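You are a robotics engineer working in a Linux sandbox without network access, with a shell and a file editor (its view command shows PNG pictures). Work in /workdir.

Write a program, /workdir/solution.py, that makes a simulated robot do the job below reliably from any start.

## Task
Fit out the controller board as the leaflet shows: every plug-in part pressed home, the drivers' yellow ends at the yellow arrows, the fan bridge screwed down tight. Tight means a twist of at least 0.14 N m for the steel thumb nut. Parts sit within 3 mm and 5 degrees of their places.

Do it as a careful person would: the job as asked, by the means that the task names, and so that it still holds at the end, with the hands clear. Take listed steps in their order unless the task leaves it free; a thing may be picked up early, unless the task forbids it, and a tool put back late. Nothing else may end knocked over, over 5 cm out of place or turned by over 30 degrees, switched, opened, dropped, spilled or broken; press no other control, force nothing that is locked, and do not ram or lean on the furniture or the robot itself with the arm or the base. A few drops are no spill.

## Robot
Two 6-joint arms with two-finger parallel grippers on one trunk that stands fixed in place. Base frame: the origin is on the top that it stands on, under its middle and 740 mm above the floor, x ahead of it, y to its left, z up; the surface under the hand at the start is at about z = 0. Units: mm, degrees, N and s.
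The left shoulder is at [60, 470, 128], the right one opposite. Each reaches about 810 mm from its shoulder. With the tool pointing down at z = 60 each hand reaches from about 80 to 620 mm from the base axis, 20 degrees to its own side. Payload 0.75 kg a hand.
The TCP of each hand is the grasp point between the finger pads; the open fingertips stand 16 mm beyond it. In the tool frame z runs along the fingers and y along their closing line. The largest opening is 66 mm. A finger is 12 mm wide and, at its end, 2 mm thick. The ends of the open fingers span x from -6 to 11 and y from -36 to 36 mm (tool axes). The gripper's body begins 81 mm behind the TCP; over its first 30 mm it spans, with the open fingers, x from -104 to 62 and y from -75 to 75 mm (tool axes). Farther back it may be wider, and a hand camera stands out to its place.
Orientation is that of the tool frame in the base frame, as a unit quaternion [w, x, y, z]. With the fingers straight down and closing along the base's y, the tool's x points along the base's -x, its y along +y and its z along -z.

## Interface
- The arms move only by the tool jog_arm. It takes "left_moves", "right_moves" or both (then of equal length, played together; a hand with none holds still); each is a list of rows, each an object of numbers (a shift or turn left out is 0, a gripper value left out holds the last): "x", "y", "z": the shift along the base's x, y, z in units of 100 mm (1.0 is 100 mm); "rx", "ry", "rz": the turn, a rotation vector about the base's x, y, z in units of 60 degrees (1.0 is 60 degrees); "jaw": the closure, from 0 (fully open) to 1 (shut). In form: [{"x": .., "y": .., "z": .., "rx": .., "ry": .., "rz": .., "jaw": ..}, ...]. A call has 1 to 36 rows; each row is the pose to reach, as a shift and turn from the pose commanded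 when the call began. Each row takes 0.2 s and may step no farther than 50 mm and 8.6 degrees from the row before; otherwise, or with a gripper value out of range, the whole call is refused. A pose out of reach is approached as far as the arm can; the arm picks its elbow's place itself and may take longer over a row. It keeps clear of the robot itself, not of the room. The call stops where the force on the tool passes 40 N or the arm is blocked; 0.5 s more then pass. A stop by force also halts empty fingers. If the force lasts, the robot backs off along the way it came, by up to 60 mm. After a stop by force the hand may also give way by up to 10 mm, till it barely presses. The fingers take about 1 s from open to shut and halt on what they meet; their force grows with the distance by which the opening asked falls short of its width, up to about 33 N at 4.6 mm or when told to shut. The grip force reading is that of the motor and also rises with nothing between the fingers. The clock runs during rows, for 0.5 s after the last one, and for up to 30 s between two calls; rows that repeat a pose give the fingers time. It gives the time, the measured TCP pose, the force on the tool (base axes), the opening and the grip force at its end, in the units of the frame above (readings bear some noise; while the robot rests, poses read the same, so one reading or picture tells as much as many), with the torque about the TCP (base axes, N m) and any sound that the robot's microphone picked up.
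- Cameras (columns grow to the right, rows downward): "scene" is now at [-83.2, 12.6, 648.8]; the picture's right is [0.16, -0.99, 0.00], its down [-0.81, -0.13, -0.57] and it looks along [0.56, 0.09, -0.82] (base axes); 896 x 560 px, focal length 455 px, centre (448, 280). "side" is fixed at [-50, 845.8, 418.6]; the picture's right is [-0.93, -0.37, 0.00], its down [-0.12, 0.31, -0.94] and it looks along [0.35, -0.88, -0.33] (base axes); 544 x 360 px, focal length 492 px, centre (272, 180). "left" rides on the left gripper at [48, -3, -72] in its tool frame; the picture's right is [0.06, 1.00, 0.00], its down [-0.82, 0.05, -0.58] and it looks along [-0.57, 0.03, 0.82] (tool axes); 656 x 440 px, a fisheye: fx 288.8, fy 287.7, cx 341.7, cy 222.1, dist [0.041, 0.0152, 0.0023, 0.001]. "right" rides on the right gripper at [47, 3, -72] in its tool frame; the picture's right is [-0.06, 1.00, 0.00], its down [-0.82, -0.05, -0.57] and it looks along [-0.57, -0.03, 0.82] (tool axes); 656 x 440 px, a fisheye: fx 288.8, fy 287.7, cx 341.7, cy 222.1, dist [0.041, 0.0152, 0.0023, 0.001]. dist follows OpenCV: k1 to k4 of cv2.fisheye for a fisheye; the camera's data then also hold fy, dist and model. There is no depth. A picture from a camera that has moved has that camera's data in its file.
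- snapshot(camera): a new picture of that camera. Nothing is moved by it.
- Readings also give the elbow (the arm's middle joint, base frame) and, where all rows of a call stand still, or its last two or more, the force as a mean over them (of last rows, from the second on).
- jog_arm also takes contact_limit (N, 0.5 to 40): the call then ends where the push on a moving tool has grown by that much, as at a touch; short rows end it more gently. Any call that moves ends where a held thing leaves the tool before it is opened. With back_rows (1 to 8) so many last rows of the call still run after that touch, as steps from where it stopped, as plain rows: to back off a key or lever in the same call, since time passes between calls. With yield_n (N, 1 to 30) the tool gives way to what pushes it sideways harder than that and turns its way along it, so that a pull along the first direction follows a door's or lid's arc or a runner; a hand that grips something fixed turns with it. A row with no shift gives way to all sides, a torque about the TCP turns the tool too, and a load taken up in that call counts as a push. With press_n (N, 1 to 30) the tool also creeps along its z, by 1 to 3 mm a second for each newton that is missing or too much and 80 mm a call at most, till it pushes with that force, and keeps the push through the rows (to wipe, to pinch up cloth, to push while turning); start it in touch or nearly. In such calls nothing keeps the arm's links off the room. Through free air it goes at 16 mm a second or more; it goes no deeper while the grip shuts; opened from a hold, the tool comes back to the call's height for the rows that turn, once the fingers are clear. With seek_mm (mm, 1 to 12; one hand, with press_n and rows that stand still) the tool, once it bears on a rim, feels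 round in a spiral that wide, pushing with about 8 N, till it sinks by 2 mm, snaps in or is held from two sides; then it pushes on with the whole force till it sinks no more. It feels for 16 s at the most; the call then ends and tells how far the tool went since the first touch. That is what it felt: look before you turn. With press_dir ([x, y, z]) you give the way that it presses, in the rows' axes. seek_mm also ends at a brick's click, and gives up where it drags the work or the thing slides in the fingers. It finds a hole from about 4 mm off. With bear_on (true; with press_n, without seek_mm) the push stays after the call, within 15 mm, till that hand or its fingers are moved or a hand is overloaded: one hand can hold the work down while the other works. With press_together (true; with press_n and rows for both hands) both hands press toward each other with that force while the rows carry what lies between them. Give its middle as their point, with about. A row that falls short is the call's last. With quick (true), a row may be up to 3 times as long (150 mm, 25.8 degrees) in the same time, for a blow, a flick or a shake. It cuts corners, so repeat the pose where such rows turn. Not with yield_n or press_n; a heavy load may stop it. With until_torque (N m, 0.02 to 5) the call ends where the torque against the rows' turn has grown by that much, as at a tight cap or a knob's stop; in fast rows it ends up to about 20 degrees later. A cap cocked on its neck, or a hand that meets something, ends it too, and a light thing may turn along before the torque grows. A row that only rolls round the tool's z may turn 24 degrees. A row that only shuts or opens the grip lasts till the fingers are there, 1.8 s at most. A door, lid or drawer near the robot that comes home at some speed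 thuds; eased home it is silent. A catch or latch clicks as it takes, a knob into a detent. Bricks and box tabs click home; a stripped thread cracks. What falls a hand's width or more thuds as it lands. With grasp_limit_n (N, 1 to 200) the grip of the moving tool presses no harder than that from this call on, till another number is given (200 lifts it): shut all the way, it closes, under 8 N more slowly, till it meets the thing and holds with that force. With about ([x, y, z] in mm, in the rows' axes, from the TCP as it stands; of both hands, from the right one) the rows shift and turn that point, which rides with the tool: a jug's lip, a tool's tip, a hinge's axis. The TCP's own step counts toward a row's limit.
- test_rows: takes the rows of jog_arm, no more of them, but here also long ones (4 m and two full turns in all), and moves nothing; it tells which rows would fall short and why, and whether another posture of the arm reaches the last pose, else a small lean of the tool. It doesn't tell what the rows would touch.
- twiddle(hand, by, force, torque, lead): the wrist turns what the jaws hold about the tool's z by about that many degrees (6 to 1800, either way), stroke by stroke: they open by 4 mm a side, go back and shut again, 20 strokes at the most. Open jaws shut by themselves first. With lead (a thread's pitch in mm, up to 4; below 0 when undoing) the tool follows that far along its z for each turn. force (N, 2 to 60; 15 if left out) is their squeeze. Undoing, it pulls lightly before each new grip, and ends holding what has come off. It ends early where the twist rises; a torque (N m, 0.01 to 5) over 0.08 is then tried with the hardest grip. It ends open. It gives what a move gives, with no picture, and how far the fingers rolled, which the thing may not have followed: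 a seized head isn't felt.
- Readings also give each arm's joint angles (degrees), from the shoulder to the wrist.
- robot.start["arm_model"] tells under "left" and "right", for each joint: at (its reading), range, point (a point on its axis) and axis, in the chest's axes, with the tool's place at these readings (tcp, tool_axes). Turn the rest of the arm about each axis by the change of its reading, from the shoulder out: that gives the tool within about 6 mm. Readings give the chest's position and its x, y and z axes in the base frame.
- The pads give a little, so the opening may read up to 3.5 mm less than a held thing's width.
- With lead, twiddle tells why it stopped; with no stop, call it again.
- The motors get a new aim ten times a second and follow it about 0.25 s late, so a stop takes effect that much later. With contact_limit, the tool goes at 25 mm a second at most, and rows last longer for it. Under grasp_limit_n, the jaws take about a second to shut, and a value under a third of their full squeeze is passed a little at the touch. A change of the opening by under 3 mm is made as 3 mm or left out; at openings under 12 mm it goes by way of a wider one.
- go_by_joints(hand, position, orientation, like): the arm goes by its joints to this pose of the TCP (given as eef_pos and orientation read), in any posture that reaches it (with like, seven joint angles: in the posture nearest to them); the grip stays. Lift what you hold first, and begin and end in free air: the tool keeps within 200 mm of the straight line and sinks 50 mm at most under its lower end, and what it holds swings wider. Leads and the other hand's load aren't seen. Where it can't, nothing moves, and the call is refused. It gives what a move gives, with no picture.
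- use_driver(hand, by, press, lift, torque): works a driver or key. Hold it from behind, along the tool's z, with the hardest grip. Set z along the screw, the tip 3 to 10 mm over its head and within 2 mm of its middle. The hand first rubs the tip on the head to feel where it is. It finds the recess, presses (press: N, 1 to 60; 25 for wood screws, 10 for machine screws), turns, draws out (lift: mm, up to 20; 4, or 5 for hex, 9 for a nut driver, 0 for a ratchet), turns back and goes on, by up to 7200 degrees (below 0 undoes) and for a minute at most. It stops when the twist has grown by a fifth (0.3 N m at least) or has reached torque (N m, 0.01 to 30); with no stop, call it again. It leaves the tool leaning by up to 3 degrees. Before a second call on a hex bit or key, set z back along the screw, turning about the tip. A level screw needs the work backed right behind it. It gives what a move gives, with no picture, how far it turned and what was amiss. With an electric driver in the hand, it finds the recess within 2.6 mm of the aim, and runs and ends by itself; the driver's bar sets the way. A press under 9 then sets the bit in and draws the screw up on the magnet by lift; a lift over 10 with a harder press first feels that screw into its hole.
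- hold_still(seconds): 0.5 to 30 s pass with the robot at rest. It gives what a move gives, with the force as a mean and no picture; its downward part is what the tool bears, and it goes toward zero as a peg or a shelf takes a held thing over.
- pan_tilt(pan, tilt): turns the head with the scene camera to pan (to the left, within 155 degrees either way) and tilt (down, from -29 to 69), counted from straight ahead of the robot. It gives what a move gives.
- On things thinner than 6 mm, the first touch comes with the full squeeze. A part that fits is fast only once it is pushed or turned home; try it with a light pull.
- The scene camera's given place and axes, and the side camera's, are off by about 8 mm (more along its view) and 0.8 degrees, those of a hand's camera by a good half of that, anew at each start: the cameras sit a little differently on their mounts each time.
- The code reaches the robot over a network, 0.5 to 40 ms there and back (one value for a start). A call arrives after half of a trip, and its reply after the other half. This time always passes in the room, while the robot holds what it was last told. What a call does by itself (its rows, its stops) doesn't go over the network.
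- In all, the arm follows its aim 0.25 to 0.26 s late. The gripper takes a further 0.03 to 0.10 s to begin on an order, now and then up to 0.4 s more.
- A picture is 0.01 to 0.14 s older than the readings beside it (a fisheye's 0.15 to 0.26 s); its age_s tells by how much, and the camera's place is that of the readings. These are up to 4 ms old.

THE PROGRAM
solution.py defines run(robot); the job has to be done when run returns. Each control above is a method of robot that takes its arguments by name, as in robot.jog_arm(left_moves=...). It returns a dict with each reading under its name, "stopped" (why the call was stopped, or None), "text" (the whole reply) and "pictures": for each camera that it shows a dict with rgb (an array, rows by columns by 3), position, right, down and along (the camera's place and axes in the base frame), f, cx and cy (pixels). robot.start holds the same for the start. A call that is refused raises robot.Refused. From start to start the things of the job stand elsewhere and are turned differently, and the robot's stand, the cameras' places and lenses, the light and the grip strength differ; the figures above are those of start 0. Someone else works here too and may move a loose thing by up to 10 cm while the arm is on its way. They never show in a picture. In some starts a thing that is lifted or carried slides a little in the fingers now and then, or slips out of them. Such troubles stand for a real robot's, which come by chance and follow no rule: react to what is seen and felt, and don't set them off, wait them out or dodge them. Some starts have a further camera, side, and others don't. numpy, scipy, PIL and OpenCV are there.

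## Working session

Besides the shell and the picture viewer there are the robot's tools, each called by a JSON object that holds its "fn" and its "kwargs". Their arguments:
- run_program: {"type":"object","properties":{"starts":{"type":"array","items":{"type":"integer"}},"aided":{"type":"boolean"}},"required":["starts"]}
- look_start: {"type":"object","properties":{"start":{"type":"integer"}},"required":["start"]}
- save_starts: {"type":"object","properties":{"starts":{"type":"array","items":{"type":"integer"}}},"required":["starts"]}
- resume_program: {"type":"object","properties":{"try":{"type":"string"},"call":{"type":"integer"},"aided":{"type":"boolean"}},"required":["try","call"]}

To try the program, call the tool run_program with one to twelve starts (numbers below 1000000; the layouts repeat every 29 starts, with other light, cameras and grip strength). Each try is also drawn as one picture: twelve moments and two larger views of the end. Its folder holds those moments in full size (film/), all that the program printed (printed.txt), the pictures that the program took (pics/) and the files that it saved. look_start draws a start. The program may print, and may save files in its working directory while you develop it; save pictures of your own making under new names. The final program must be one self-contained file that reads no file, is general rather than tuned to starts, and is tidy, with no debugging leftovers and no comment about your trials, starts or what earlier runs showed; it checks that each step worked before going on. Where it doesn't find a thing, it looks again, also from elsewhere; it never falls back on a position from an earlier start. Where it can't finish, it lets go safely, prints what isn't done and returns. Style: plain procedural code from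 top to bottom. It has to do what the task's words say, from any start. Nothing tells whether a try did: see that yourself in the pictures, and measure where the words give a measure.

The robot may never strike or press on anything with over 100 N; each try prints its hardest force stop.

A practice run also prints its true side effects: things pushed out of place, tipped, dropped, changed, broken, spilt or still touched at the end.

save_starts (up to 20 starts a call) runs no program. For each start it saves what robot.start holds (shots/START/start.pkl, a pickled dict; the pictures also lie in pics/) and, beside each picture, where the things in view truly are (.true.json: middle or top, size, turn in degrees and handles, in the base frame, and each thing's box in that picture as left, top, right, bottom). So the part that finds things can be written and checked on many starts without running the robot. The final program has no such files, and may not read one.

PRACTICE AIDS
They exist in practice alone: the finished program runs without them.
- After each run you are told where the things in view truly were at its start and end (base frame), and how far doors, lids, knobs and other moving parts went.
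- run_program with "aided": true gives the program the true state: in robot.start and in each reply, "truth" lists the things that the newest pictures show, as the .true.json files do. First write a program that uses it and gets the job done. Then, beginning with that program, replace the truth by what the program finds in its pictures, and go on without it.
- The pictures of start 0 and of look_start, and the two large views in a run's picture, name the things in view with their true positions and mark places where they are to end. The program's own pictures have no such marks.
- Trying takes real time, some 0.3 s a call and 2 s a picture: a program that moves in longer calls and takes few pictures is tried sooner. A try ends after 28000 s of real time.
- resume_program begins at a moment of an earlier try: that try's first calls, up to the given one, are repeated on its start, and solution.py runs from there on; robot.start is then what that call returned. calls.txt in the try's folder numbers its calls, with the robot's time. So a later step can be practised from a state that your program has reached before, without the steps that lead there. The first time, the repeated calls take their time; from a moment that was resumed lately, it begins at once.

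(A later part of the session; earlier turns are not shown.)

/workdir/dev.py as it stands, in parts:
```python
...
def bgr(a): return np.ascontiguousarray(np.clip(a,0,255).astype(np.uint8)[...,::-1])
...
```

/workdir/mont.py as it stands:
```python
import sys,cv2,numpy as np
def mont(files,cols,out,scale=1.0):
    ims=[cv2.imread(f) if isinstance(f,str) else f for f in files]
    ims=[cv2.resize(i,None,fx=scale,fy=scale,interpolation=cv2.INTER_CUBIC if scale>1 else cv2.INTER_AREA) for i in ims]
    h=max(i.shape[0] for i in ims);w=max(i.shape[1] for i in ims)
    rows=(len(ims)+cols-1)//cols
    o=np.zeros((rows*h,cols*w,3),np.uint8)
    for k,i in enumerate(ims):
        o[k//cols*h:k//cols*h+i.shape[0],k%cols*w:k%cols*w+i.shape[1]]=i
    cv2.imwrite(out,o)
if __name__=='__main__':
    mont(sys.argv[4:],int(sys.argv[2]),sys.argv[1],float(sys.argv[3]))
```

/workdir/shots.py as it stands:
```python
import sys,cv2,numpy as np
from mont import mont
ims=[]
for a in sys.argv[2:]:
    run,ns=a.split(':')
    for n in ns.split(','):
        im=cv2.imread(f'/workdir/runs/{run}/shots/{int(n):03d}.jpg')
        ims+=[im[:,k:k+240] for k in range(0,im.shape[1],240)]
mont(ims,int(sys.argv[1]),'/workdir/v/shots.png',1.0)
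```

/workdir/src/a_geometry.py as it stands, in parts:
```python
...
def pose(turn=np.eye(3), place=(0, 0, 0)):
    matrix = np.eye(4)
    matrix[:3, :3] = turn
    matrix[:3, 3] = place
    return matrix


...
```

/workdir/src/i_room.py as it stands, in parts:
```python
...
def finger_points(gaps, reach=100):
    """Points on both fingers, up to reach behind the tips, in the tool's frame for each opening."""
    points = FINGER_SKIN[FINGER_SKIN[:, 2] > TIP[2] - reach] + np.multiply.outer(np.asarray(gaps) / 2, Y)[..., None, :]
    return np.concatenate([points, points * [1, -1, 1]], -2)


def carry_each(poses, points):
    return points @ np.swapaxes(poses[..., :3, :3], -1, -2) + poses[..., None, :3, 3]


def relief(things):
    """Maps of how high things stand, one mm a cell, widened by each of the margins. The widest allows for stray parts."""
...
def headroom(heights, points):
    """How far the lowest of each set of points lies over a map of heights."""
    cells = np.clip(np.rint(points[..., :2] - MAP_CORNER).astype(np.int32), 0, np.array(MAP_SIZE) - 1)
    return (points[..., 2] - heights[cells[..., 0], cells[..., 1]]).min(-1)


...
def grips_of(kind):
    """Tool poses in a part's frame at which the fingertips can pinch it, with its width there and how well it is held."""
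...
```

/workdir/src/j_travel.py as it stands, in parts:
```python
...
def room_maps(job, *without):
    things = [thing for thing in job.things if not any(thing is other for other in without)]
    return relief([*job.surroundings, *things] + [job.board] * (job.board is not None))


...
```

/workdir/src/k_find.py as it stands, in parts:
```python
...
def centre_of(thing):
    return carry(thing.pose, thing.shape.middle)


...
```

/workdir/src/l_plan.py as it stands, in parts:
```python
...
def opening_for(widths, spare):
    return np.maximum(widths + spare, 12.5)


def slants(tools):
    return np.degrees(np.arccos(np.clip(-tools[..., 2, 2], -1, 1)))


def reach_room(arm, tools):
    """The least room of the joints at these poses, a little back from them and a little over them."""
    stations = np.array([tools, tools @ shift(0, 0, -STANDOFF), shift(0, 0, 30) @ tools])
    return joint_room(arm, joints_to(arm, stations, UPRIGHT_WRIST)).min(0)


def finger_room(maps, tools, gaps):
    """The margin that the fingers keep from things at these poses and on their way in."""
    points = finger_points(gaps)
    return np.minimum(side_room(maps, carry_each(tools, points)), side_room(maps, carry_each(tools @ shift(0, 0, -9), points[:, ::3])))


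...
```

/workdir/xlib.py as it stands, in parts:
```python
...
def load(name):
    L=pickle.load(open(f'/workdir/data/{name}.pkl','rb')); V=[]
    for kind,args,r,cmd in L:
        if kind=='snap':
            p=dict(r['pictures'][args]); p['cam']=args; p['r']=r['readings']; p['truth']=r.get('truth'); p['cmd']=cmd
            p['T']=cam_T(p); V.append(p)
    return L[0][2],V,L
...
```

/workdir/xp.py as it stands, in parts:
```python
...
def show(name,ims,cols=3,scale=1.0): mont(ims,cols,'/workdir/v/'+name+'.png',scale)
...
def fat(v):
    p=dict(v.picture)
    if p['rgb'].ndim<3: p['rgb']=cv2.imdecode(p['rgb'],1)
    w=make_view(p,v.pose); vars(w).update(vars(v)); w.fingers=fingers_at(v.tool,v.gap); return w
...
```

```bash
cd /workdir; cat lg.sh; ls runs | tail -12; ls runs/026_start5 runs/026_start5/film; cut -c1-210 runs/026_start5/log.txt | grep -v "^[0-9/]* stock" | head -70
```

```text
#!/bin/bash
# short log: lg.sh run [grep -v pattern]
cut -c1-400 runs/$1/log.txt | grep -v "^CHECK" | sed -e 's/stopped in row \([0-9]*\) ([a-z]* hand)/row \1/' -e 's/the force on the tool changed by as much as was asked; the commanded pose now lies on the row.s line, as far along as the tool got/CONTACT/' -e 's/it sank and bears again, or is held from two sides; the commanded pose is now the measured one/SANK/' -e 's/np.float64(\([-0-9.]*\))/\1/g' -e 's/  */ /g' | grep -v "${2:-zzzz}" | cut -c1-${3:-170}
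024_start2
025_start2
026_start0
026_start1
026_start10
026_start3
026_start4
026_start5
026_start6
026_start7
026_start8
026_start9
runs/026_start5:
calls.txt
ck
film
film.png
log.txt
pics
printed.txt
shots
solution.py

runs/026_start5/film:
00_0s.png
01_32s.png
02_54s.png
03_122s.png
04_171s.png
05_220s.png
06_306s.png
07_392s.png
08_569s.png
09_794s.png
10_906s.png
11_1009s.png
CHECKPOINT 62 task 9
56/62/35 === task 9 orange plug 
95/71/36 inspect orange plug trust 0.38 met 0.63 ok #1
95/71/40 plan left aside worth 0.80 hold 0.64 margin 1.5 slant 16 width 15.0 up [-1.    0.01  0.02] 
106/76/41 reach left 11 met 0.69 [ 0.2 -0.  -0.1  0.  -0.4  0.4] fix [-0.  -0.3 -0.2 -0.1  0.  -0.1] #2
110/80/41 reach left 0 met 0.59 [ 0.3 -0.  -0.3 -0.3 -0.7  0.2] fix [-0.  -0.2 -0.1 -0.1  0.1 -0.1] #3
116/83/41 at grip [0.62 0.73 1.75] gap 20.6 F [-0.7, 1.4, -1.3] 
117/84/41 shut 14.2 of 15.0 
118/86/41 held left met 0.57 gap 14.2 moved [ 0.4 -0.2 -0.3  0.4  0.9 -1.1] fix [-0.1 -0.1  0.  -0.1  0.  -0. ] #4
127/91/41 lay down [150.51  29.45   5.85] up [-1.  0.  0.] slant 16 [-0.   -0.12  0.28] 
144/105/43 inspect orange plug trust 0.53 met 0.78 ok #5
144/105/47 plan right  worth 1.88 hold 0.94 margin 3.0 slant 15 width 15.0 up [-1.   -0.01  0.  ] 
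152/108/47 reach right 11 met 0.92 [-0.2 -0.1  1.2 -0.1 -0.   0.3] fix [ 0.1 -0.2  0.2  0.1  0.   0. ] #6
155/111/47 reach right 0 met 0.84 [-0.2 -0.   0.7 -0.1  0.2  0.1] fix [ 0.1 -0.1 -0.   0.   0.1  0. ] #7
160/114/47 at grip [ 0.24 -1.83  1.19] gap 24.5 F [0.3, -4.3, -1.4] 
161/115/47 shut 14.2 of 15.0 
163/117/47 held right met 0.74 gap 14.2 moved [-0.2  0.1  0.7 -0.2  0.9 -0.1] fix [ 0.2 -0.3  0.1  0.  -0.   0. ] #8
166/119/49 takers 54 True 
166/120/49 held right met 0.72 gap 14.2 moved [-0.1  0.   0.6  0.   0.6 -0.1] fix [-0.3  0.1 -0.2 -0.  -0.   0. ] #9
166/120/49 meeting [278.06  -9.45 114.64] q [-52. -50.  64. -32.  76. -81.] slants 34.0 71.0 worth 1.04 hold 0.89 
171/124/49 reach left 11 met 0.58 [ 0.6 -0.   0.4  0.1 -0.2  0.1] fix [ 0.1  0.4 -0.3 -0.1  0.  -0.2] #10
174/126/49 reach left 0 met 0.48 [ 0.3  0.2  0.9 -0.1 -0.3  0.1] fix [ 0.1 -0.2 -0.6 -0.1  0.  -0. ] #11
179/129/49 at grip [ 0.29 -1.41 -0.38] gap 18.0 F [-0.4, 0.2, -0.3] 
180/130/49 shut 10.8 of 11.8 
191/138/50 held left met 0.60 gap 10.8 moved [-0.1 -0.1 -1.  -1.1 -2.4 -0.2] fix [-0.1  0.3  0.2 -0.1  0.1  0. ] #12
195/140/50 lined 12.1 [ 0.3   0.65 -0.61] 0.3 deg 
195/141/50 held left met 0.62 gap 10.8 moved [-0.4 -0.  -0.7 -1.2 -2.7  0.6] fix [-0.3 -0.2 -0.1 -0.1  0.1  0. ] #13
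200/145/50 lined 9.6 [ 0.31  0.13 -0.13] 0.2 deg 
CHECKPOINT 145 lined orange plug
202/146/50 lowered to 4.1 [ 0.44 -0.62  7.76] F [0.3, 0.5, 5.4]  
220/147/50 stop left None [5.6, -7.8, 11.1] 
221/148/50 seek [] 
221/148/50 sought [ 0.72 -1.09  3.73] 
223/149/50 push 10 [ 1.17 -1.69  2.83] F [1.3, -0.9, 20.5] gap 10.8  
226/150/50 push 20 [ 0.96 -1.77  0.32] F [2.3, -3.6, 17.6] gap 10.8  
231/155/50 left true [241.0, 170.0, 26.0] yaw -89.0 tilt 4, off [-0.4 -0.2 -1.3] tilt 0 
242/163/50 press 5 [-0.24  0.25  1.88] F [-2.0, 2.3, 13.4]  
244/164/50 press 30 [-1.13  1.15  0.68] F [2.9, -2.6, 27.9]  
245/165/50 eased [-1.68  2.09  0.78] F [-1.3, 3.1, -1.8] 
257/176/52 inspect orange plug trust 0.26 met 0.71 ok #14
257/177/52 SEAT orange plug aside 0.1 up 0.5 turn 1.7 true [241.0, 170.0, 25.0] yaw -89.0 tilt 2, off [-0.5 -0.2  0.2] tilt 2 
257/177/52 done 9 orange plug True rss 319 
CHECKPOINT 177 task 6
257/177/52 === task 6 relay 
270/188/53 inspect relay trust -0.01 met 0.23 true [441.0, -2.0, 24.0] yaw -3.0 tilt 0, off [-4.2 -2.7  3. ] tilt 15 #15
358/254/82 inspect relay trust 0.16 met 0.54 ok #16
358/254/83 plan left  worth 2.32 hold 1.00 margin 3.0 slant 15 width 15.2 up [-0.02 -0.01  1.  ] 
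368/259/84 reach left 11 met 0.66 [ 0.1 -0.1 -0.  -0.  -0.1 -0.5] fix [ 0.3  0.2  0.1  0.   0.  -0. ] #17
372/263/84 reach left 0 met 0.75 [ 0.1  0.2  0.4  0.3  0.5 -0.9] fix [-0.   0.1 -0.1  0.  -0.1 -0. ] #18
374/264/84 stop left stopped in row 4 (left hand): the force on the tool changed by as much as was asked; the commanded pose now lies on the row's line, as far along as the tool got [2.3, -3.2, 0.4] 
376/266/84 stop left stopped in row 3 (left hand): the force on the tool changed by as much as was asked; the commanded pose now lies on the row's line, as far along as the tool got [-4.6, 5.7, -1.5] 
377/267/84 at grip [ 1.84 -0.94 -3.19] gap 24.5 F [0.0, -0.4, 0.7] 
380/269/85 take failed 
393/280/86 inspect relay trust 0.16 met 0.55 ok #19
393/280/88 plan left  worth 2.29 hold 1.00 margin 3.0 slant 15 width 15.2 up [-0.02 -0.01  1.  ] 
402/285/89 reach left 11 met 0.66 [ 0.1 -0.1 -0.2 -0.1 -0.1 -0.5] fix [ 0.1 -0.3 -0.  -0.1 -0.  -0. ] #20
407/289/89 reach left 0 met 0.72 [ 0.1  0.1  0.4  0.1  0.6 -1.1] fix [ 0.  -0.4 -0.  -0.1 -0.2 -0.1] #21
409/290/89 stop left stopped in row 4 (left hand): the force on the tool changed by as much as was asked; the commanded pose now lies on the row's line, as far along as the tool got [2.5, -3.1, -0.6] 
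411/292/89 stop left stopped in row 3 (left hand): the force on the tool changed by as much as was asked; the commanded pose now lies on the row's line, as far along as the tool got [1.7, -1.2, -0.6] 
412/293/89 at grip [-1.45 -1.84  0.7 ] gap 24.5 F [0.2, 0.9, -0.4] 
413/294/89 shut 14.4 of 15.2 
414/296/89 held left met 0.61 gap 14.4 moved [ 0.4  0.   1.2 -0.   1.6  0.2] fix [ 0.1  0.   0.   0.1  0.  -0. ] #22
419/299/89 gap wrong 0.0 15.2 
419/299/89 put failed 
419/299/89 gap wrong 0.0 15.2 
866/640/243 inspect relay trust 0.02 met 0.28 true [414.0, 98.0, 40.0] yaw 63.0 tilt 7, off [-158.6  -44.8  -24. ] tilt 58 #23
986/751/289 done 6 relay False rss 327 
```

```bash
cd /workdir; sed -n 290,304p runs/026_start5/calls.txt | cut -c1-300; cat runs/026_start5/printed.txt | tail; python3 shots.py 4 026_start5:15,16,21,22
```

```text
290 408.9 s jog_arm
291 409.7 s go_by_joints
292 411.0 s jog_arm
293 411.8 s go_by_joints
294 412.7 s jog_arm
295 414.4 s jog_arm
296 414.4 s snapshot
297 416.8 s go_by_joints
298 417.8 s go_by_joints
299 418.6 s jog_arm
300 420.2 s jog_arm
301 422.6 s jog_arm
302 424.6 s go_by_joints
303 425.4 s jog_arm
304 425.4 s snapshot
10
```

View /workdir/runs/026_start5/film.png

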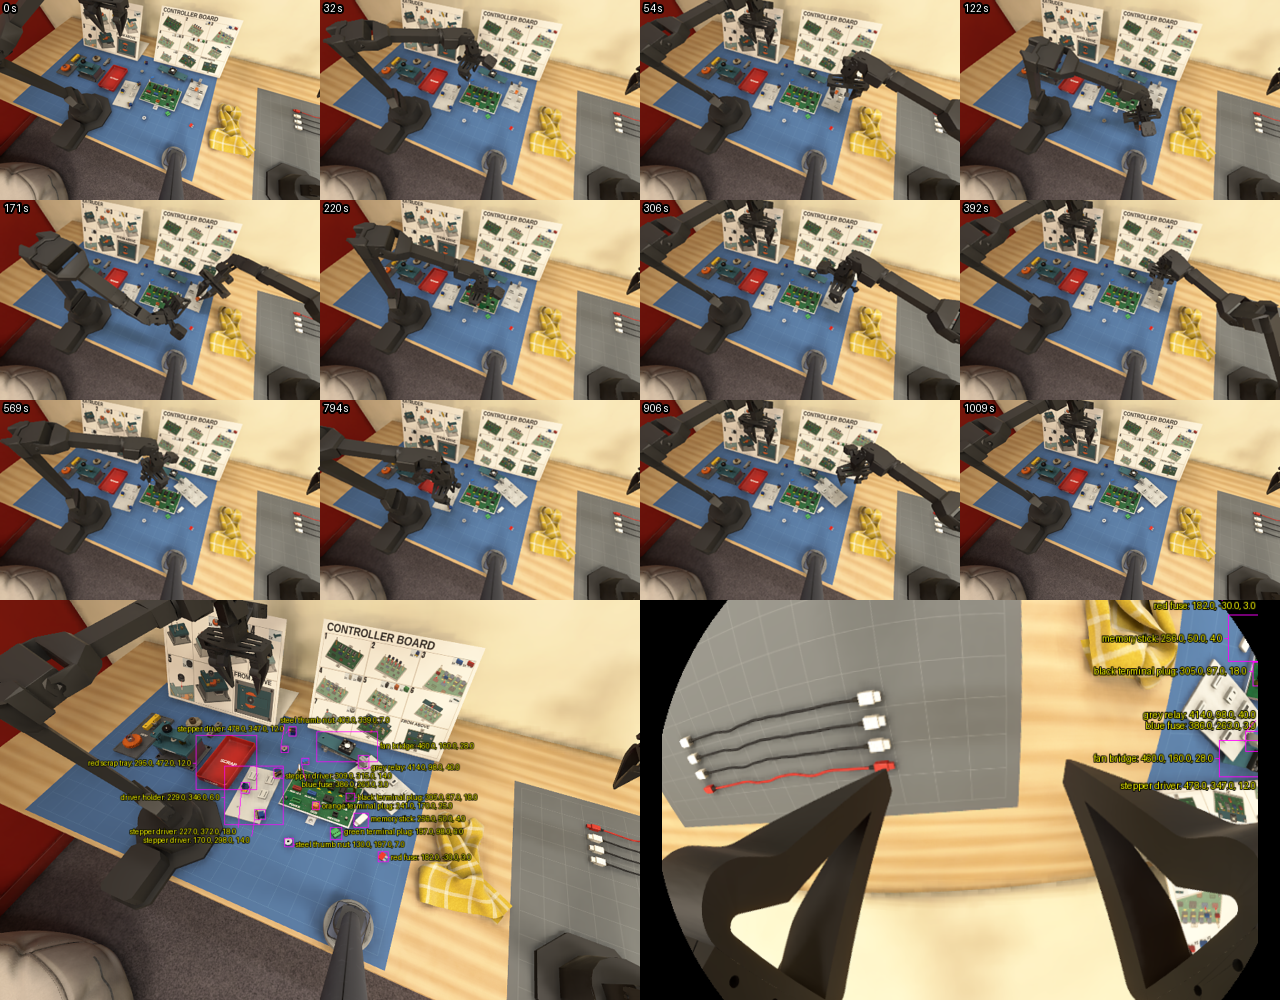

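View /workdir/v/shots.png

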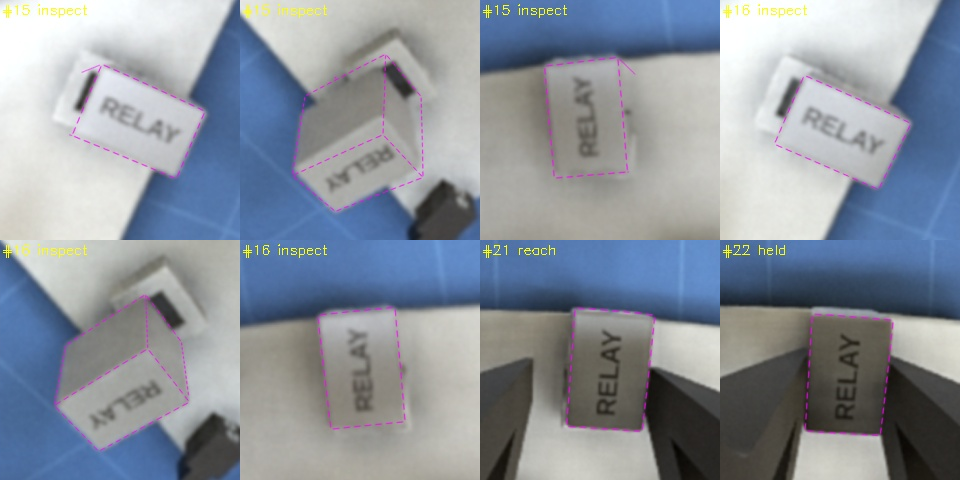

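```bash
cd /workdir; ls runs/026_start5/pics | sed -n 1,400p | tr '\n' ' ' | cut -c1-1500; python3 - <<'E'
import cv2,glob,numpy as np
fs=sorted(glob.glob('/workdir/runs/026_start5/pics/*left.png'))
print([f.split('/')[-1] for f in fs if 280<=int(f.split('/')[-1][:3])<=310])
E
```

```text
000_left.json 000_left.png 000_right.json 000_right.png 000_scene.json 000_scene.png 000_side.json 000_side.png 008_scene.json 008_scene.png 011_left.json 011_left.png 015_left.json 015_left.png 018_left.json 018_left.png 021_left.json 021_left.png 025_left.json 025_left.png 028_left.json 028_left.png 032_left.json 032_left.png 035_left.json 035_left.png 038_left.json 038_left.png 042_left.json 042_left.png 048_right.json 048_right.png 051_right.json 051_right.png 055_right.json 055_right.png 058_right.json 058_right.png 062_right.json 062_right.png 065_right.json 065_right.png 069_right.json 069_right.png 075_right.json 075_right.png 078_right.json 078_right.png 082_right.json 082_right.png 088_left.json 088_left.png 093_left.json 093_left.png 100_left.json 100_left.png 116_right.json 116_right.png 119_right.json 119_right.png 123_right.json 123_right.png 126_right.json 126_right.png 130_right.json 130_right.png 137_right.json 137_right.png 140_right.json 140_right.png 145_left.json 145_left.png 147_left.json 147_left.png 161_left.json 161_left.png 164_left.json 164_left.png 180_left.json 180_left.png 185_left.json 185_left.png 197_left.json 197_left.png 200_left.json 200_left.png 203_left.json 203_left.png 204_left.json 204_left.png 208_right.json 208_right.png 211_right.json 211_right.png 216_right.json 216_right.png 222_left.json 222_left.png 225_left.json 225_left.png 228_left.json 228_left.png 231_left.json 231_left.png 234_left.json 234_left.png 238_left.json 238_left.
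['292_left.png', '297_left.png']
```

```bash
cd /workdir; ls runs/026_start5/pics | grep png | sed -n 60,100p | tr '\n' ' '; python3 - <<'E'
import pickle,sys
sys.path.insert(0,'/workdir')
from xp import *
ims=[]
for n in (21,22):
    V,t,k=pickle.load(open(f'/workdir/runs/026_start5/shots/{n:03d}.pkl','rb'))
    v=fat(V[0]); ims.append(bgr(v.sharp)); print(v.tool[:3,3], v.tool[:3,2])
show('a',ims,2,1.0)
E
```

```text
259_right.png 262_right.png 265_right.png 268_right.png 271_right.png 274_right.png 281_right.png 284_right.png 287_right.png 292_left.png 297_left.png 308_right.png 311_right.png 315_right.png 320_left.png 324_left.png 332_left.png 340_left.png 343_left.png 346_left.png 349_left.png 353_left.png 356_left.png 359_left.png 362_left.png 365_left.png 368_left.png 373_right.png 376_right.png 379_right.png 383_right.png 386_right.png 389_right.png 392_right.png 398_left.png 401_left.png 404_left.png 407_left.png 410_left.png 413_left.png 416_left.png [425.94   6.68  45.98] [ 0.26  0.01 -0.97]
[427.34   9.06  60.45] [ 0.23  0.02 -0.97]
```

View /workdir/v/a.png

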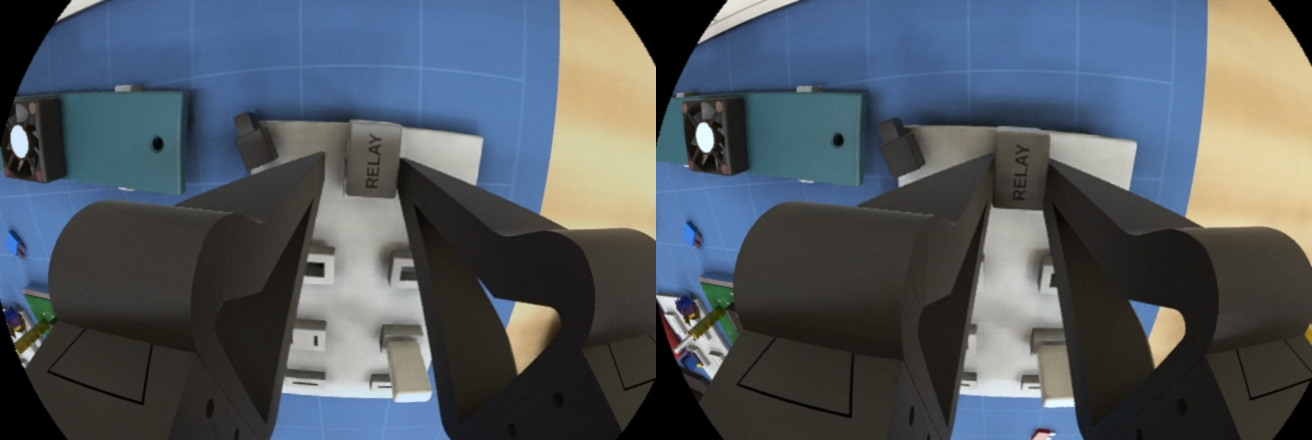

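```bash
cd /workdir; ./lg.sh 026_start7 "reach\|lined\|stock" 150 | tail -42; ./lg.sh 026_start6 "reach\|lined\|stock" 150 | awk 'NR<=14 || /===/'
```

```text
502/366/106 plan left aside worth 1.24 hold 0.95 margin 3.0 slant 6 width 13.9 up [-0.01 -0.99 -0.1 ] 
519/377/106 at grip [-0.74 -0.27 0.13] gap 23.2 F [-1.4, 0.9, -0.9] 
520/378/106 shut 12.8 of 13.9 
522/380/107 held left met 0.63 gap 12.8 moved [-0.7 0. 0.1 0.5 1.3 0.1] fix [ 0.5 0.8 0. -0.1 -0.1 0.1] #34
530/385/107 lay down [147.95 33.45 7.6 ] up [ 0. -1. 0.] slant 1 [-0.39 -0.29 0.4 ] 
548/399/111 inspect driver trust 0.60 met 0.65 ok #35
548/399/114 plan right worth 1.85 hold 0.64 margin 3.0 slant 10 width 20.4 up [ 0.01 -1. -0.09] 
564/409/115 at grip [-0.74 0.16 0.12] gap 28.8 F [0.7, 3.7, -0.8] 
565/410/115 shut 19.2 of 20.4 
566/412/115 held right met 0.70 gap 19.2 moved [-0.1 0. -0. 0.3 0. -0. ] fix [ 0.1 0. -0.2 -0. -0. -0. ] #38
571/414/116 takers 258 True 
571/415/116 held right met 0.81 gap 19.2 moved [ 0.1 -0. -0. 0.5 0.3 -0.2] fix [-0. -0.3 -0.2 0. -0. 0. ] #39
571/415/116 meeting [280.22 -8.65 117.17] q [ -55. -64. 86. -29. 46. -130.] slants 33.0 72.0 worth 1.29 hold 1.00 
586/426/116 at grip [-1.47 1.53 -0.29] gap 18.4 F [1.4, -2.8, -0.6] 
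587/427/116 shut 11.6 of 12.7 
598/435/117 held left met 0.51 gap 11.6 moved [ 0.8 0. -1.1 0.1 0. -0. ] fix [-0.3 0. 2.5 -0.2 -0.3 0. ] #42
604/440/117 held left met 0.53 gap 11.6 moved [ 0.1 -0.3 -1.8 1.3 -8.5 -0.3] fix [-0.1 0. -0.1 -0. 0. 0. ] #43
614/446/117 lowered to 2.0999999999999996 [0.92 0.45 4.44] F [-1.8, 1.8, 4.0] 
625/447/117 stop left row 10: SANK [-1.5, 1.9, 0.1] 
626/448/117 seek [] 
626/448/117 sought [ 1.33 -0.28 2.66] 
629/449/117 push 10 [ 1.98 -0.37 2.05] F [1.5, -2.2, 21.0] gap 11.6 
632/450/117 push 20 [ 2.34 -0.21 1.69] F [-3.6, -0.7, 29.8] gap 11.6 
637/455/117 left true [322.0, 186.0, 30.0] yaw -91.0 tilt 19, off [-1.4 -0.2 -2.4] tilt 0 
648/463/118 press 5 [ 0.12 -1.14 4.06] F [0.5, -0.3, 17.3] 
650/464/118 stop left row 10: the force on the tool passed its limit at 41 N (the readings are from after the stop); the commanded pose is now the mea
651/465/118 press 30 [ 0.26 -1.09 4.18] F [-0.1, 0.9, -0.9] 
652/466/118 eased [ 0.26 -1.09 4.28] F [0.1, 0.6, 0.4] 
664/477/119 inspect driver trust 0.53 met 0.67 ok #44
664/478/119 SEAT driver aside 0.5 up 3.0 turn 18.7 true [322.0, 186.0, 30.0] yaw -90.0 tilt 19, off [-0.1 -0.3 0.5] tilt 19 
675/487/120 inspect driver trust 0.51 met 0.69 ok #45
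675/487/121 plan left worth 2.53 hold 1.00 margin 3.0 slant 19 width 12.7 up [-0.32 -0.01 0.95] 
689/497/122 at grip [ 0.41 -0.37 -0.02] gap 21.2 F [-1.5, 1.1, -0.8] 
690/498/122 shut 11.6 of 12.7 
691/500/122 held left met 0.54 gap 11.6 moved [ 0.1 -0. -0.1 0.3 0. 0.3] fix [-0.3 -0.1 0.1 0. -0.1 0.2] #48
694/503/123 held left met 0.51 gap 11.6 moved [ 0.2 -0. -0.2 0.3 0.2 0.3] fix [-0.4 -0.2 0.2 0.1 0. 0. ] #49
697/506/123 held left met 0.55 gap 11.6 moved [ -1.8 -0.3 0.1 1.1 -17.9 0.3] fix [-0.2 0.2 0.1 -0. 0. 0. ] #50
707/512/123 lowered to 2.0999999999999996 [ 0.68 -0.27 3.58] F [-1.6, 3.5, -1.7] 
710/513/123 push 10 [1.88 0.23 2.82] F [0.3, -2.0, 20.8] gap 11.6 
712/514/123 push 20 [2.05 0.39 2.53] F [-3.3, -3.0, 27.1] gap 11.6 
717/519/123 left true [323.0, 186.0, 30.0] yaw -90.0 tilt 18, off [-2.4 -0.2 -2.4] tilt 0 
717/519/123 done 1 driver False rss 325 
55/62/36 === task 10 black plug 
93/71/36 inspect black plug trust 0.38 met 0.63 ok #1
93/71/46 plan right worth 1.61 hold 0.74 margin 3.0 slant 14 width 11.8 up [ 0.01 1. -0.02] 
114/80/46 at grip [-0.02 0.19 0.5 ] gap 20.5 F [0.8, 0.9, -0.2] 
115/81/46 shut 10.6 of 11.8 
116/83/46 held right met 0.60 gap 10.6 moved [-0.4 -0.1 0.6 0.1 2.3 -0.1] fix [ 0. 0.1 -0. -0.1 -0.1 -0. ] #4
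122/85/47 takers 50 True 
122/86/48 held right met 0.72 gap 10.6 moved [-1.3 -0. 2.2 -0.2 2.5 -0.5] fix [ 0.2 -0. -0.2 0.1 -0.1 0. ] #5
124/88/48 takers 27 True 
124/89/48 held right met 0.73 gap 10.6 moved [-0.3 -0. 0.3 0. -5.4 -0.2] fix [-0.1 -0. -0.3 0.1 -0.1 0.1] #6
124/89/48 meeting [279.49 -10.33 118.35] q [ -54. -63. 83. -33. 51. -136.] slants 34.0 78.0 worth 0.80 hold 0.71 
125/90/50 taker has no way 
125/90/50 handover failed 
125/91/50 held right met 0.73 gap 10.6 moved [-0.2 -0. 0.2 0. -4.9 -0.2] fix [-0.1 0.1 -0.2 0. -0. 0.1] #7
420/306/107 === task 8 green plug 
638/487/146 === task 5 red fuse 
```

```bash
cd /workdir; python3 - <<'E'
import pickle,numpy as np
T=pickle.load(open('truth.pkl','rb'))
print(type(T), list(T)[:3] if isinstance(T,dict) else len(T))
o=T[0]
print(o[0] if isinstance(o,list) else list(o.items())[:2])
for s in range(29):
    L=T[s]
    H=[o for o in L if 'holder' in o['name']]
    row=[]
    for o in L:
        if o['name'] in ('grey relay','red fuse','blue fuse','memory stick','steel thumb nut') or 'plug' in o['name'] and 'holder' not in o['name'] or o['name']=='stepper driver':
            c=o['centre']
            if c[2]>=13: row.append('%s(%d,%d,%d t%s)'%(o['name'].split()[0 if 'plug' in o['name'] or 'fuse' in o['name'] else -1][:5]+('F' if 'fuse' in o['name'] else ''),*c,o.get('tilt')))
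    print(s,' '.join(row))
E
```

```text
<class 'dict'> [0, 1, 2]
{'name': 'fan bridge', 'centre': [429.0, 150.0, 23.0], 'size': [184.0, 44.0, 21.0], 'yaw': -89.0, 'tilt': 0, 'foot_top_z': [12.0, 33.0], 'box': [236, 174, 255, 201]}
0 drive(298,346,14 t96) stick(349,-62,28 t0) nut(209,351,13 t0)
1 drive(316,340,14 t96) stick(268,-34,28 t0) nut(277,300,13 t0)
2 drive(240,371,18 t0) drive(239,319,18 t0) drive(290,370,18 t0) stick(208,-58,28 t0)
3 drive(290,374,18 t0) drive(340,374,18 t0) stick(169,-55,28 t0)
4 drive(300,348,14 t96) drive(247,300,14 t96) stick(268,-34,28 t0)
5 drive(227,372,18 t0) drive(170,298,14 t96) drive(309,315,14 t96) relay(441,-4,24 t0) stick(343,-25,28 t0)
6 drive(202,389,13 t113) drive(356,352,14 t96) stick(268,-34,28 t0)
7 drive(330,365,14 t96) stick(268,-34,28 t0)
8 drive(288,364,18 t0) drive(338,356,18 t0) stick(268,-34,28 t0)
9 drive(290,374,18 t0) drive(365,353,14 t96) stick(275,-25,28 t0)
10 drive(250,360,14 t96) drive(258,318,14 t96) drive(340,374,18 t0) relay(206,-13,14 t90) stick(268,-34,28 t0)
11 drive(228,304,14 t96) drive(340,374,18 t0) drive(340,322,18 t0) stick(194,-69,28 t0) orang(238,-74,18 t0)
12 drive(296,370,18 t0) drive(242,296,14 t96) drive(346,346,14 t96) drive(332,292,14 t96) stick(268,-34,28 t0)
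13 drive(240,380,14 t96) drive(237,307,14 t96) drive(351,374,18 t0) stick(268,-34,28 t0)
14 drive(363,327,14 t96) stick(268,-34,28 t0) nut(280,352,13 t0)
15 drive(309,363,14 t96) drive(290,322,18 t0) drive(363,394,14 t96) drive(340,322,18 t0) stick(298,-22,28 t0)
16 drive(297,378,18 t0) drive(347,380,18 t0) drive(348,328,18 t0) stick(234,-18,28 t0) black(322,1,18 t0)
17 drive(271,356,14 t96) drive(340,374,18 t0) drive(340,322,18 t0) stick(204,-37,28 t0) green(256,8,18 t0)
18 drive(302,326,18 t0) drive(333,348,14 t96) stick(268,-34,28 t0)
19 drive(268,348,14 t96) drive(353,374,18 t0) stick(268,-34,28 t0) green(312,18,18 t0)
20 drive(252,385,14 t96) drive(290,322,18 t0) drive(371,384,14 t96) stick(257,-41,28 t0) green(299,12,18 t0)
21 drive(290,374,18 t0) drive(287,347,14 t96) stick(282,-20,28 t0)
22 drive(231,393,13 t96) stick(284,-41,28 t0) nut(246,319,13 t0)
23 drive(289,358,18 t0) drive(295,307,18 t0) stick(299,-64,28 t0) green(334,-6,18 t0)
24 drive(239,335,14 t96) drive(340,374,18 t0) stick(264,-40,28 t0)
25 drive(316,358,14 t96) stick(249,-60,28 t0)
26 drive(289,333,19 t0) stick(268,-34,28 t0)
27 drive(226,353,14 t96) drive(340,345,14 t96) stick(259,-80,28 t0) nut(220,302,13 t0)
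28 drive(269,382,14 t96) drive(271,322,14 t96) stick(268,-34,28 t0)
```

```bash
cd /workdir; grep -h -B6 "SEAT" runs/02[4-6]*/log.txt | grep "SEAT\|eased\|press 3" | sed -e 's/  */ /g' -e 's/^[0-9/]* //' | cut -c1-120 | paste -sd' ' | sed 's/press 3/\npress 3/g' | sed -e 's/ F \[[^]]*\]//2' -e 's/\.0\([],]\)/\1/g' | cut -c1-200
```

```text
press 30 [-1.47 1.4 0.03] F [4, -5.9, 26.8]  eased [-1.12 1.75 0.42]  SEAT blue fuse aside 0.0 up 0.1 turn 0.4 true [279, 196, 25] yaw 90.0 tilt 0, off [-0.3 -0.2 -0.3] tilt 0  
press 30 [ 2.57 -0.56 6.95] F [1.8, -0.6, 2.9]  eased [ 2.47 -0.46 6.84]  SEAT red fuse aside 0.9 up 3.6 turn 22.3 true [279, 241, 29] yaw 90.0 tilt 23, off [-0.1 -0.4 -0.7] tilt 22  
press 30 [-0.24 -0.21 0.62] F [3.4, 1.2, 37.1]  eased [-0.31 -0.45 0.53]  SEAT red fuse aside 0.0 up 0.2 turn 0.7 true [279, 240, 25] yaw -90.0 tilt 0, off [-0.2 -0.2 -0.2] tilt 1  
press 30 [-0.54 2.41 0.56] F [0.9, 4.7, 28.3]  eased [-0.87 2.3 0.56]  SEAT orange plug aside 0.0 up 0.1 turn 0.8 true [241, 170, 25] yaw 91.0 tilt 0, off [-0.2 -0.2 -0.1] tilt 1  
press 30 [ 1.24 -0.21 1.02] F [2.8, 0.5, 25.7]  eased [ 1.01 -0.59 1.42]  SEAT black plug aside 0.3 up 0.5 turn 2.3 true [241, 115, 25] yaw 89.0 tilt 0, off [-0.2 0.1 0.3] tilt 1  
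press 30 [ 0.81 -1.47 1.48] F [7.7, -7.1, 21.2]  eased [ 0.73 -1.56 1.38]  SEAT driver aside 0.4 up 0.6 turn 3.8 true [321, 122, 28] yaw -90.0 tilt 3, off [-0.6 0.2 0. ] tilt 4  
press 30 [0.66 0.33 0.46] F [3.4, -3.7, 36.7]  eased [0.64 0.21 0.46]  SEAT green plug aside 0.1 up -0.1 turn 0.8 true [241, 225, 25] yaw -90.0 tilt 0, off [-0.2 -0.3 -0.3] tilt 1  
press 30 [-1.16 0.67 0.46] F [2.2, -1.4, 35.1]  eased [-1.13 0.67 0.46]  SEAT red fuse aside 0.2 up 0.2 turn 1.0 true [279, 240, 25] yaw 90.0 tilt 0, off [-0.2 -0.1 -0.1] tilt 1  
press 30 [ 0.08 -0.59 0.68] F [2.9, -3.5, 30.4]  eased [ 0.71 -0.47 1.18]  SEAT memory stick aside 0.1 up 0.0 turn 0.4 true [279, 100, 35] yaw -91.0 tilt 0, off [-0.3 -0.3 -1.4] tilt 0  
press 30 [-1.13 1.15 0.68] F [2.9, -2.6, 27.9]  eased [-1.68 2.09 0.78]  SEAT orange plug aside 0.1 up 0.5 turn 1.7 true [241, 170, 25] yaw -89.0 tilt 2, off [-0.5 -0.2 0.2] tilt 2  
press 30 [-2.16 0.76 0.05] F [-0.5, -2.7, 27.6]  eased [-2.06 0.76 0.05]  SEAT driver aside 0.1 up 0.1 turn 1.4 true [321, 218, 28] yaw -90.0 tilt 1, off [-0.3 -0.1 -0.3] tilt 1  
press 30 [ 0.26 -1.09 4.18] F [-0.1, 0.9, -0.9]  eased [ 0.26 -1.09 4.28]  SEAT driver aside 0.5 up 3.0 turn 18.7 true [322, 186, 30] yaw -90.0 tilt 19, off [-0.1 -0.3 0.5] tilt 19  SEAT bridge aside 
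```

```bash
cd /workdir; grep -il "click\|thud" runs/*/log.txt runs/*/printed.txt 2>/dev/null | head; grep -h -i "click\|thud" runs/*/log.txt runs/*/printed.txt | cut -c1-200 | head -8; grep -h "push \|lowered\|sought" runs/02[4-6]*/log.txt | sed -e 's/  */ /g' -e 's/^[0-9/]* //' -e 's/ gap.*//' -e 's/lowered to \([-0-9]*\.[0-9]\)[0-9]*/\nlow \1/' -e 's/\[ */[/g' | awk '{printf "%s ", $0} /^$/{print ""}' | sed 's/low /\nlow /g' | sed -e 's/F \[[^,]*,[^,]*, \([^]]*\)\]/F\1/g' | cut -c1-170 | head -50
```

```text
lowered to 9 [0.07 -0.71 12.01] F-0.6  lowered to 6 [0.29 -1.32 6.5 ] F-2.7   

low 2.5 [0.06 -1.65 4.31] F-1.1   

low 2.8 [0.69 -1.89 10.12] F13.7  sought [0.19 2.47 8.23]   

low 2.8 [0.84 0.62 4.38] F0.4  push 10 [0.77 0.16 4.06] F24.1 push 20 [0.35 0.31 3.54] F26.4  

low 2.8 [1.05 -1.07 7.55] F8.0  sought [0.38 -5.87 0.57]   

low 2.8 [0.12 -0.04 7.75] F11.3  sought [0.64 2.72 6.84]   

low 2.8 [0.52 -0.28 5.91] F5.2  sought [0.59 0.06 0.83]  push 10 [0.3 0.15 -0.29] F16.0 push 20 [0.1 0.04 -0.49] F16.5  

low 2.8 [1.11 -0.25 7.57] F11.1  sought [0.17 3.14 2.99]   

low 2.8 [0.06 0.03 4.1 ] F0.7  push 10 [0.26 0.12 3.83] F28.6 push 20 [0.08 0.07 3.5 ] F28.1  

low 2.8 [-0.2 0. 7.02] F7.7  sought [0.56 1.6 2.63]  push 10 [0.1 1.4 1.73] F15.4 push 20 [-0.08 1.53 0.36] F22.3  

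low 4.1 [0.06 -0.1 6.52] F1.5  sought [0.05 -0.78 3.33]  push 10 [-0.16 -0.46 0.53] F14.0 push 20 [-0.47 -0.37 0.25] F22.0  

low 4.1 [-0.11 -1.43 7.09] F1.8  sought [-0.35 -8.48 0.74]   

low 4.1 [-0.08 -0.34 5.52] F-1.9  push 10 [-0.22 -0.14 4.09] F15.2 push 20 [-0. 0.66 3.3 ] F24.0  

low 2.0 [0.01 -0.21 7.13] F7.9  sought [4.84 1.75 4.13]   

low 2.0 [0.35 0.55 4.11] F0.3  sought [1.28 0.41 -0.1 ]  push 10 [1.35 0.56 -0.09] F10.1 push 20 [0.78 0.96 -0.32] F15.1  

low 3.9 [-1.19 0.58 5.25] F3.5  push 10 [-1.1 0.58 5.23] F27.3 push 20 [-1.27 0.45 5.09] F32.7  

low 4.1 [0.14 -0.12 7.32] F1.0  sought [0.79 -0.61 2.02]  push 10 [0.59 -0.6 1.72] F17.9 push 20 [0.43 -0.53 0.83] F28.0  

low 2.8 [-0.34 -0.08 4.85] F2.6  sought [-0.37 -4.55 1.59]   

low 2.8 [0.06 -0.3 5.25] F5.0  sought [-0.37 -0.88 2.4 ]  push 10 [-0.26 -0.45 1.4 ] F13.5 push 20 [-0.46 -0.25 0.87] F14.2  

low 5.6 [0.07 0.19 9.24] F1.3  sought [0.29 -0.62 4.59]  push 10 [0.23 -0.61 1.71] F13.5 push 20 [0.23 -0.68 0.23] F26.3  

low 4.1 [0.44 -0.62 7.76] F5.4  sought [0.72 -1.09 3.73]  push 10 [1.17 -1.69 2.83] F20.5 push 20 [0.96 -1.77 0.32] F17.6  

low 4.1 [-0.1 1.15 6.81] F-1.1  sought [0.32 -1.02 -0.87]  push 10 [0.23 -1.06 -0.85] F10.7 push 20 [0.57 -0.93 -1.4 ] F13.4  

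low 2.0 [-0.19 -0.35 5.19] F6.5  sought [1.27 0.45 1.32]  push 10 [1.18 0.39 0.55] F20.6 push 20 [1.23 0.59 -0.24] F19.4  

low 2.0 [0.92 0.45 4.44] F4.0  sought [1.33 -0.28 2.66]  push 10 [1.98 -0.37 2.05] F21.0 push 20 [2.34 -0.21 1.69] F29.8  

low 2.0 [0.68 -0.27 3.58] F-1.7  push 10 [1.88 0.23 2.82] F20.8 push 20 [2.05 0.39 2.53] F27.1  
```

```bash
cd /workdir; grep -B2 "CHECKPOINT.*no plan" runs/026_start6/log.txt | grep -v "no plan$" | cut -c1-120 | awk 'NR<=3 || NR%30==0 || NR%30==1' | head -12; grep -A3 "=== task" runs/026_start6/log.txt | cut -c1-120; grep -B3 -m1 "no plan" runs/026_start0/log.txt | cut -c1-120;  grep  "inspect\|plan\|lay\|left true" runs/026_start7/log.txt | cut -c1-140 | sed -n 1,22p
```

```text
352/252/93 inspect black plug trust 0.11 met 0.54 true [241.0, 115.0, 25.0] yaw 92.0 tilt 1, off [192.6 116.  -17.8] til
352/252/94 no plan 
363/261/95 inspect black plug trust 0.11 met 0.52 true [241.0, 115.0, 25.0] yaw 92.0 tilt 1, off [192.9 116.3 -17.8] til
544/409/128 inspect green plug trust 0.39 met 0.64 ok #32
544/409/130 no plan 
726/563/163 no plan 
737/572/163 inspect red fuse trust 0.59 met 0.84 ok #47
55/62/36 === task 10 black plug 
93/71/36 inspect black plug trust 0.38 met 0.63 ok #1
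93/71/46 plan right  worth 1.61 hold 0.74 margin 3.0 slant 14 width 11.8 up [ 0.01  1.   -0.02] 
106/74/46 reach right 11 met 0.86 [-0.1  0.1  0.3 -0.4 -0.1  0.1] fix [ 0.1  0.1 -0.3  0.1 -0.2 -0. ] #2
--
420/306/107 === task 8 green plug 
435/318/108 inspect green plug trust 0.39 met 0.64 ok #25
435/318/110 no plan 
CHECKPOINT 318 no plan
--
638/487/146 === task 5 red fuse 
652/499/148 inspect red fuse trust 0.58 met 0.83 ok #39
652/499/149 no plan 
CHECKPOINT 499 no plan
54/62/36 stock [('red fuse', np.float64(0.6), 'ok'), ('relay', np.float64(0.55), 'ok'), ('green plug', np.float64(0.46), 'ok'), ('driver', n
93/71/37 inspect driver trust 0.61 met 0.66 ok #1
93/71/38 plan left aside worth 1.23 hold 0.99 margin 3.0 slant 21 width 13.9 up [-0.3  -0.91  0.28] 
121/89/39 lay down [142.55  27.95   7.6 ] up [ 0. -1.  0.] slant 28 [-0.   -0.56  0.98] 
139/103/43 inspect driver trust 0.36 met 0.50 ok #5
139/103/48 plan right  worth 1.57 hold 0.64 margin 3.0 slant 14 width 20.4 up [-0.06 -1.    0.02] 
227/156/51 left true [322.0, 218.0, 29.0] yaw -90.0 tilt 3, off [-1.4 -0.2 -1.4] tilt 0 
253/177/53 inspect driver trust 0.45 met 0.65 ok #14
264/187/54 inspect driver trust 0.55 met 0.62 ok #15
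264/187/55 plan left aside worth 1.11 hold 0.83 margin 3.0 slant 6 width 13.9 up [ 0.  -1.  -0.1] 
288/205/56 lay down [147.95  33.45   7.6 ] up [ 0. -1.  0.] slant 0 [ 0.46 -1.59  1.57] 
306/219/60 inspect driver trust 0.55 met 0.62 ok #19
306/219/63 plan right  worth 1.86 hold 0.64 margin 3.0 slant 9 width 20.4 up [ 0.01 -0.99 -0.1 ] 
363/262/66 lay down [148.    28.05   6.1 ] up [0. 0. 1.] slant 6 [-0.83  0.93 -1.1 ] 
381/276/70 inspect driver trust -0.09 met 0.02 true [155.0, 25.0, 12.0] yaw 0.0 tilt 0, off [3.4 4.9 0.4] tilt 77 #27
433/333/98 stock [('driver', np.float64(0.45), 'ok'), ('red fuse', np.float64(0.63), 'ok'), ('green plug', np.float64(0.52), 'ok'), ('orange
466/341/102 inspect driver trust 0.55 met 0.69 ok #28
466/341/102 plan left  worth 2.42 hold 1.00 margin 3.0 slant 1 width 12.7 up [-0.02 -0.    1.  ] 
502/366/105 inspect driver trust 0.41 met 0.52 ok #31
502/366/106 plan left aside worth 1.24 hold 0.95 margin 3.0 slant 6 width 13.9 up [-0.01 -0.99 -0.1 ] 
530/385/107 lay down [147.95  33.45   7.6 ] up [ 0. -1.  0.] slant 1 [-0.39 -0.29  0.4 ] 
548/399/111 inspect driver trust 0.60 met 0.65 ok #35
```

```bash
cd /workdir; grep -B2 -m1 "no plan" runs/026_start0/log.txt | cut -c1-150; grep -n "no plan\|inspect driver" runs/026_start0/log.txt | cut -c1-110 | head; python3 shots.py 6 026_start6:25,39,24 026_start7:27 ; cat shots.py
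```

```text
import sys,cv2,numpy as np
from mont import mont
ims=[]
for a in sys.argv[2:]:
    run,ns=a.split(':')
    for n in ns.split(','):
        im=cv2.imread(f'/workdir/runs/{run}/shots/{int(n):03d}.jpg')
        ims+=[im[:,k:k+240] for k in range(0,im.shape[1],240)]
mont(ims,int(sys.argv[1]),'/workdir/v/shots.png',1.0)
```

View /workdir/v/shots.png

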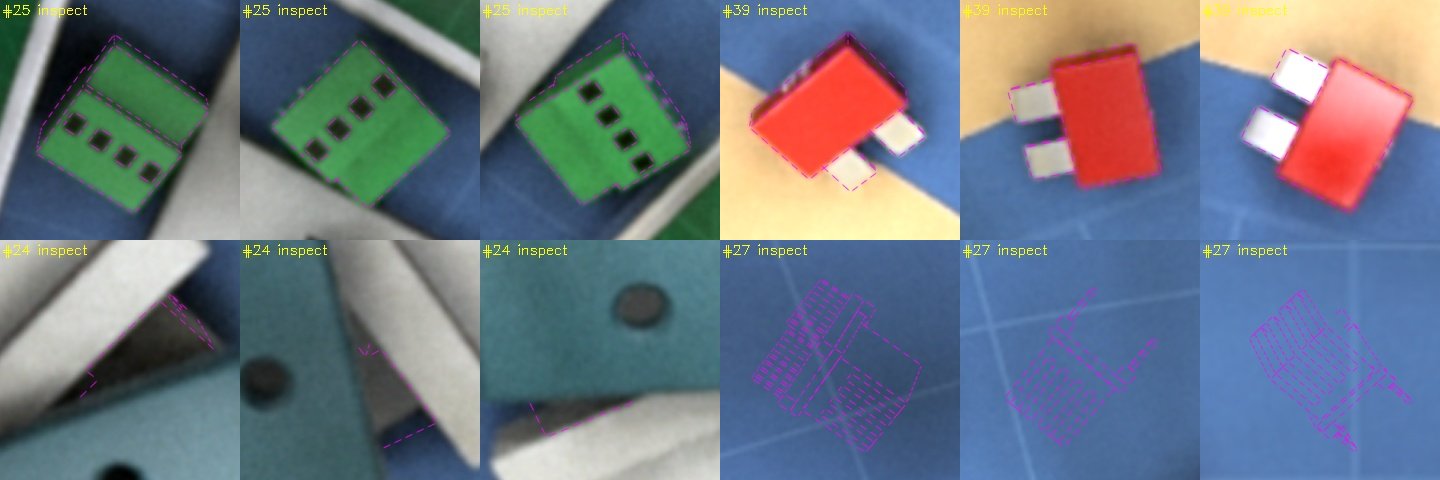

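```bash
cd /workdir; cat > t42.py <<'E'
from xp import *
class R: pass
for n in (318,499):
    job,more=pickle.load(open(f'runs/026_start6/ck/{n}.pkl','rb')); thing=more['thing']
    maps=room_maps(job,thing); print(thing.kind, thing.pose.round(2))
    for arm in job.arms.values():
        g=grips_of(thing.kind); tools=thing.pose@g.tools; room=reach_room(arm,tools)
        a=slants(tools)<55; b=a&(room>2); c=b&(headroom(maps[2],carry_each(tools,BODY_SKIN))>4)
        print(arm.hand,len(tools),a.sum(),b.sum(),c.sum())
        if c.any():
            for sp in (0,3.4,6):
                r=finger_room(maps,tools[c],opening_for(g.widths[c],sp) if sp else g.widths[c]); print(sp,np.sort(r)[::-1][:8])
            print('lowest tip',np.sort(carry_each(tools[c],finger_points(g.widths[c]))[...,2].min(1))[::-1][:8])
    print([(t.kind,t.pose[:3,3].round()) for t in job.things if t.kind in('leaflet','bench','plug holder')])
    c=(centre_of(thing)[:2]-MAP_CORNER).astype(int)
    m=relief([*job.surroundings,*job.things,job.board])[0]
    cv2.imwrite(f'v/m{n}.png',cv2.resize(np.clip(m[c[0]-60:c[0]+60,c[1]-60:c[1]+60]*8,0,255).astype(np.uint8),None,fx=4,fy=4,interpolation=0))
show('a',[cv2.imread(f'v/m{n}.png') for n in (318,499)],2)
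E
timeout 300 python3 t42.py
```

```text
green plug [[  0.     0.26  -0.97 308.1 ]
 [ -0.01   0.97   0.26  51.14]
 [  1.     0.01   0.     5.88]
 [  0.     0.     0.     1.  ]]
left 3892 550 455 413
0 [1.5 1.5 1.5 1.5 1.5 1.5 1.5 0.6]
3.4 [-1.65 -1.66 -2.36 -2.37 -2.64 -2.65 -2.76 -2.77]
6 [-2.85 -2.86 -2.86 -2.88 -2.88 -2.88 -2.89 -3.43]
lowest tip [8.01 8.   7.99 7.99 7.98 7.98 7.98 7.98]
right 3892 550 310 268
0 [1.5 1.5 1.5 1.5 0.6 0.6 0.6 0.6]
3.4 [-1.65 -1.66 -2.36 -2.37 -2.64 -2.65 -2.76 -2.77]
6 [-2.85 -2.86 -2.86 -2.88 -2.88 -2.88 -2.89 -3.43]
lowest tip [8.01 8.   7.99 7.98 7.98 7.98 7.98 7.97]
[('leaflet', array([507., 159.,   0.])), ('bench', array([288., -99.,   0.])), ('plug holder', array([293., -11.,  -0.]))]
red fuse [[ -0.    -0.19  -0.98 422.85]
 [ -0.    -0.98   0.19 -94.34]
 [ -1.     0.     0.     2.95]
 [  0.     0.     0.     1.  ]]
left 3380 366 66 0
right 3380 366 250 124
0 [-0.27 -0.32 -0.61 -0.8  -0.86 -1.14 -1.14 -1.31]
3.4 [-4.93 -5.01 -5.2  -5.2  -5.37 -5.45 -5.46 -5.46]
6 [-6.67 -7.16 -7.21 -7.37 -7.7  -7.9  -7.9  -8.  ]
lowest tip [2.39 2.39 2.39 2.39 2.39 2.39 2.39 2.38]
[('leaflet', array([507., 159.,   0.])), ('bench', array([288., -99.,   0.])), ('plug holder', array([293., -11.,  -0.]))]
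```

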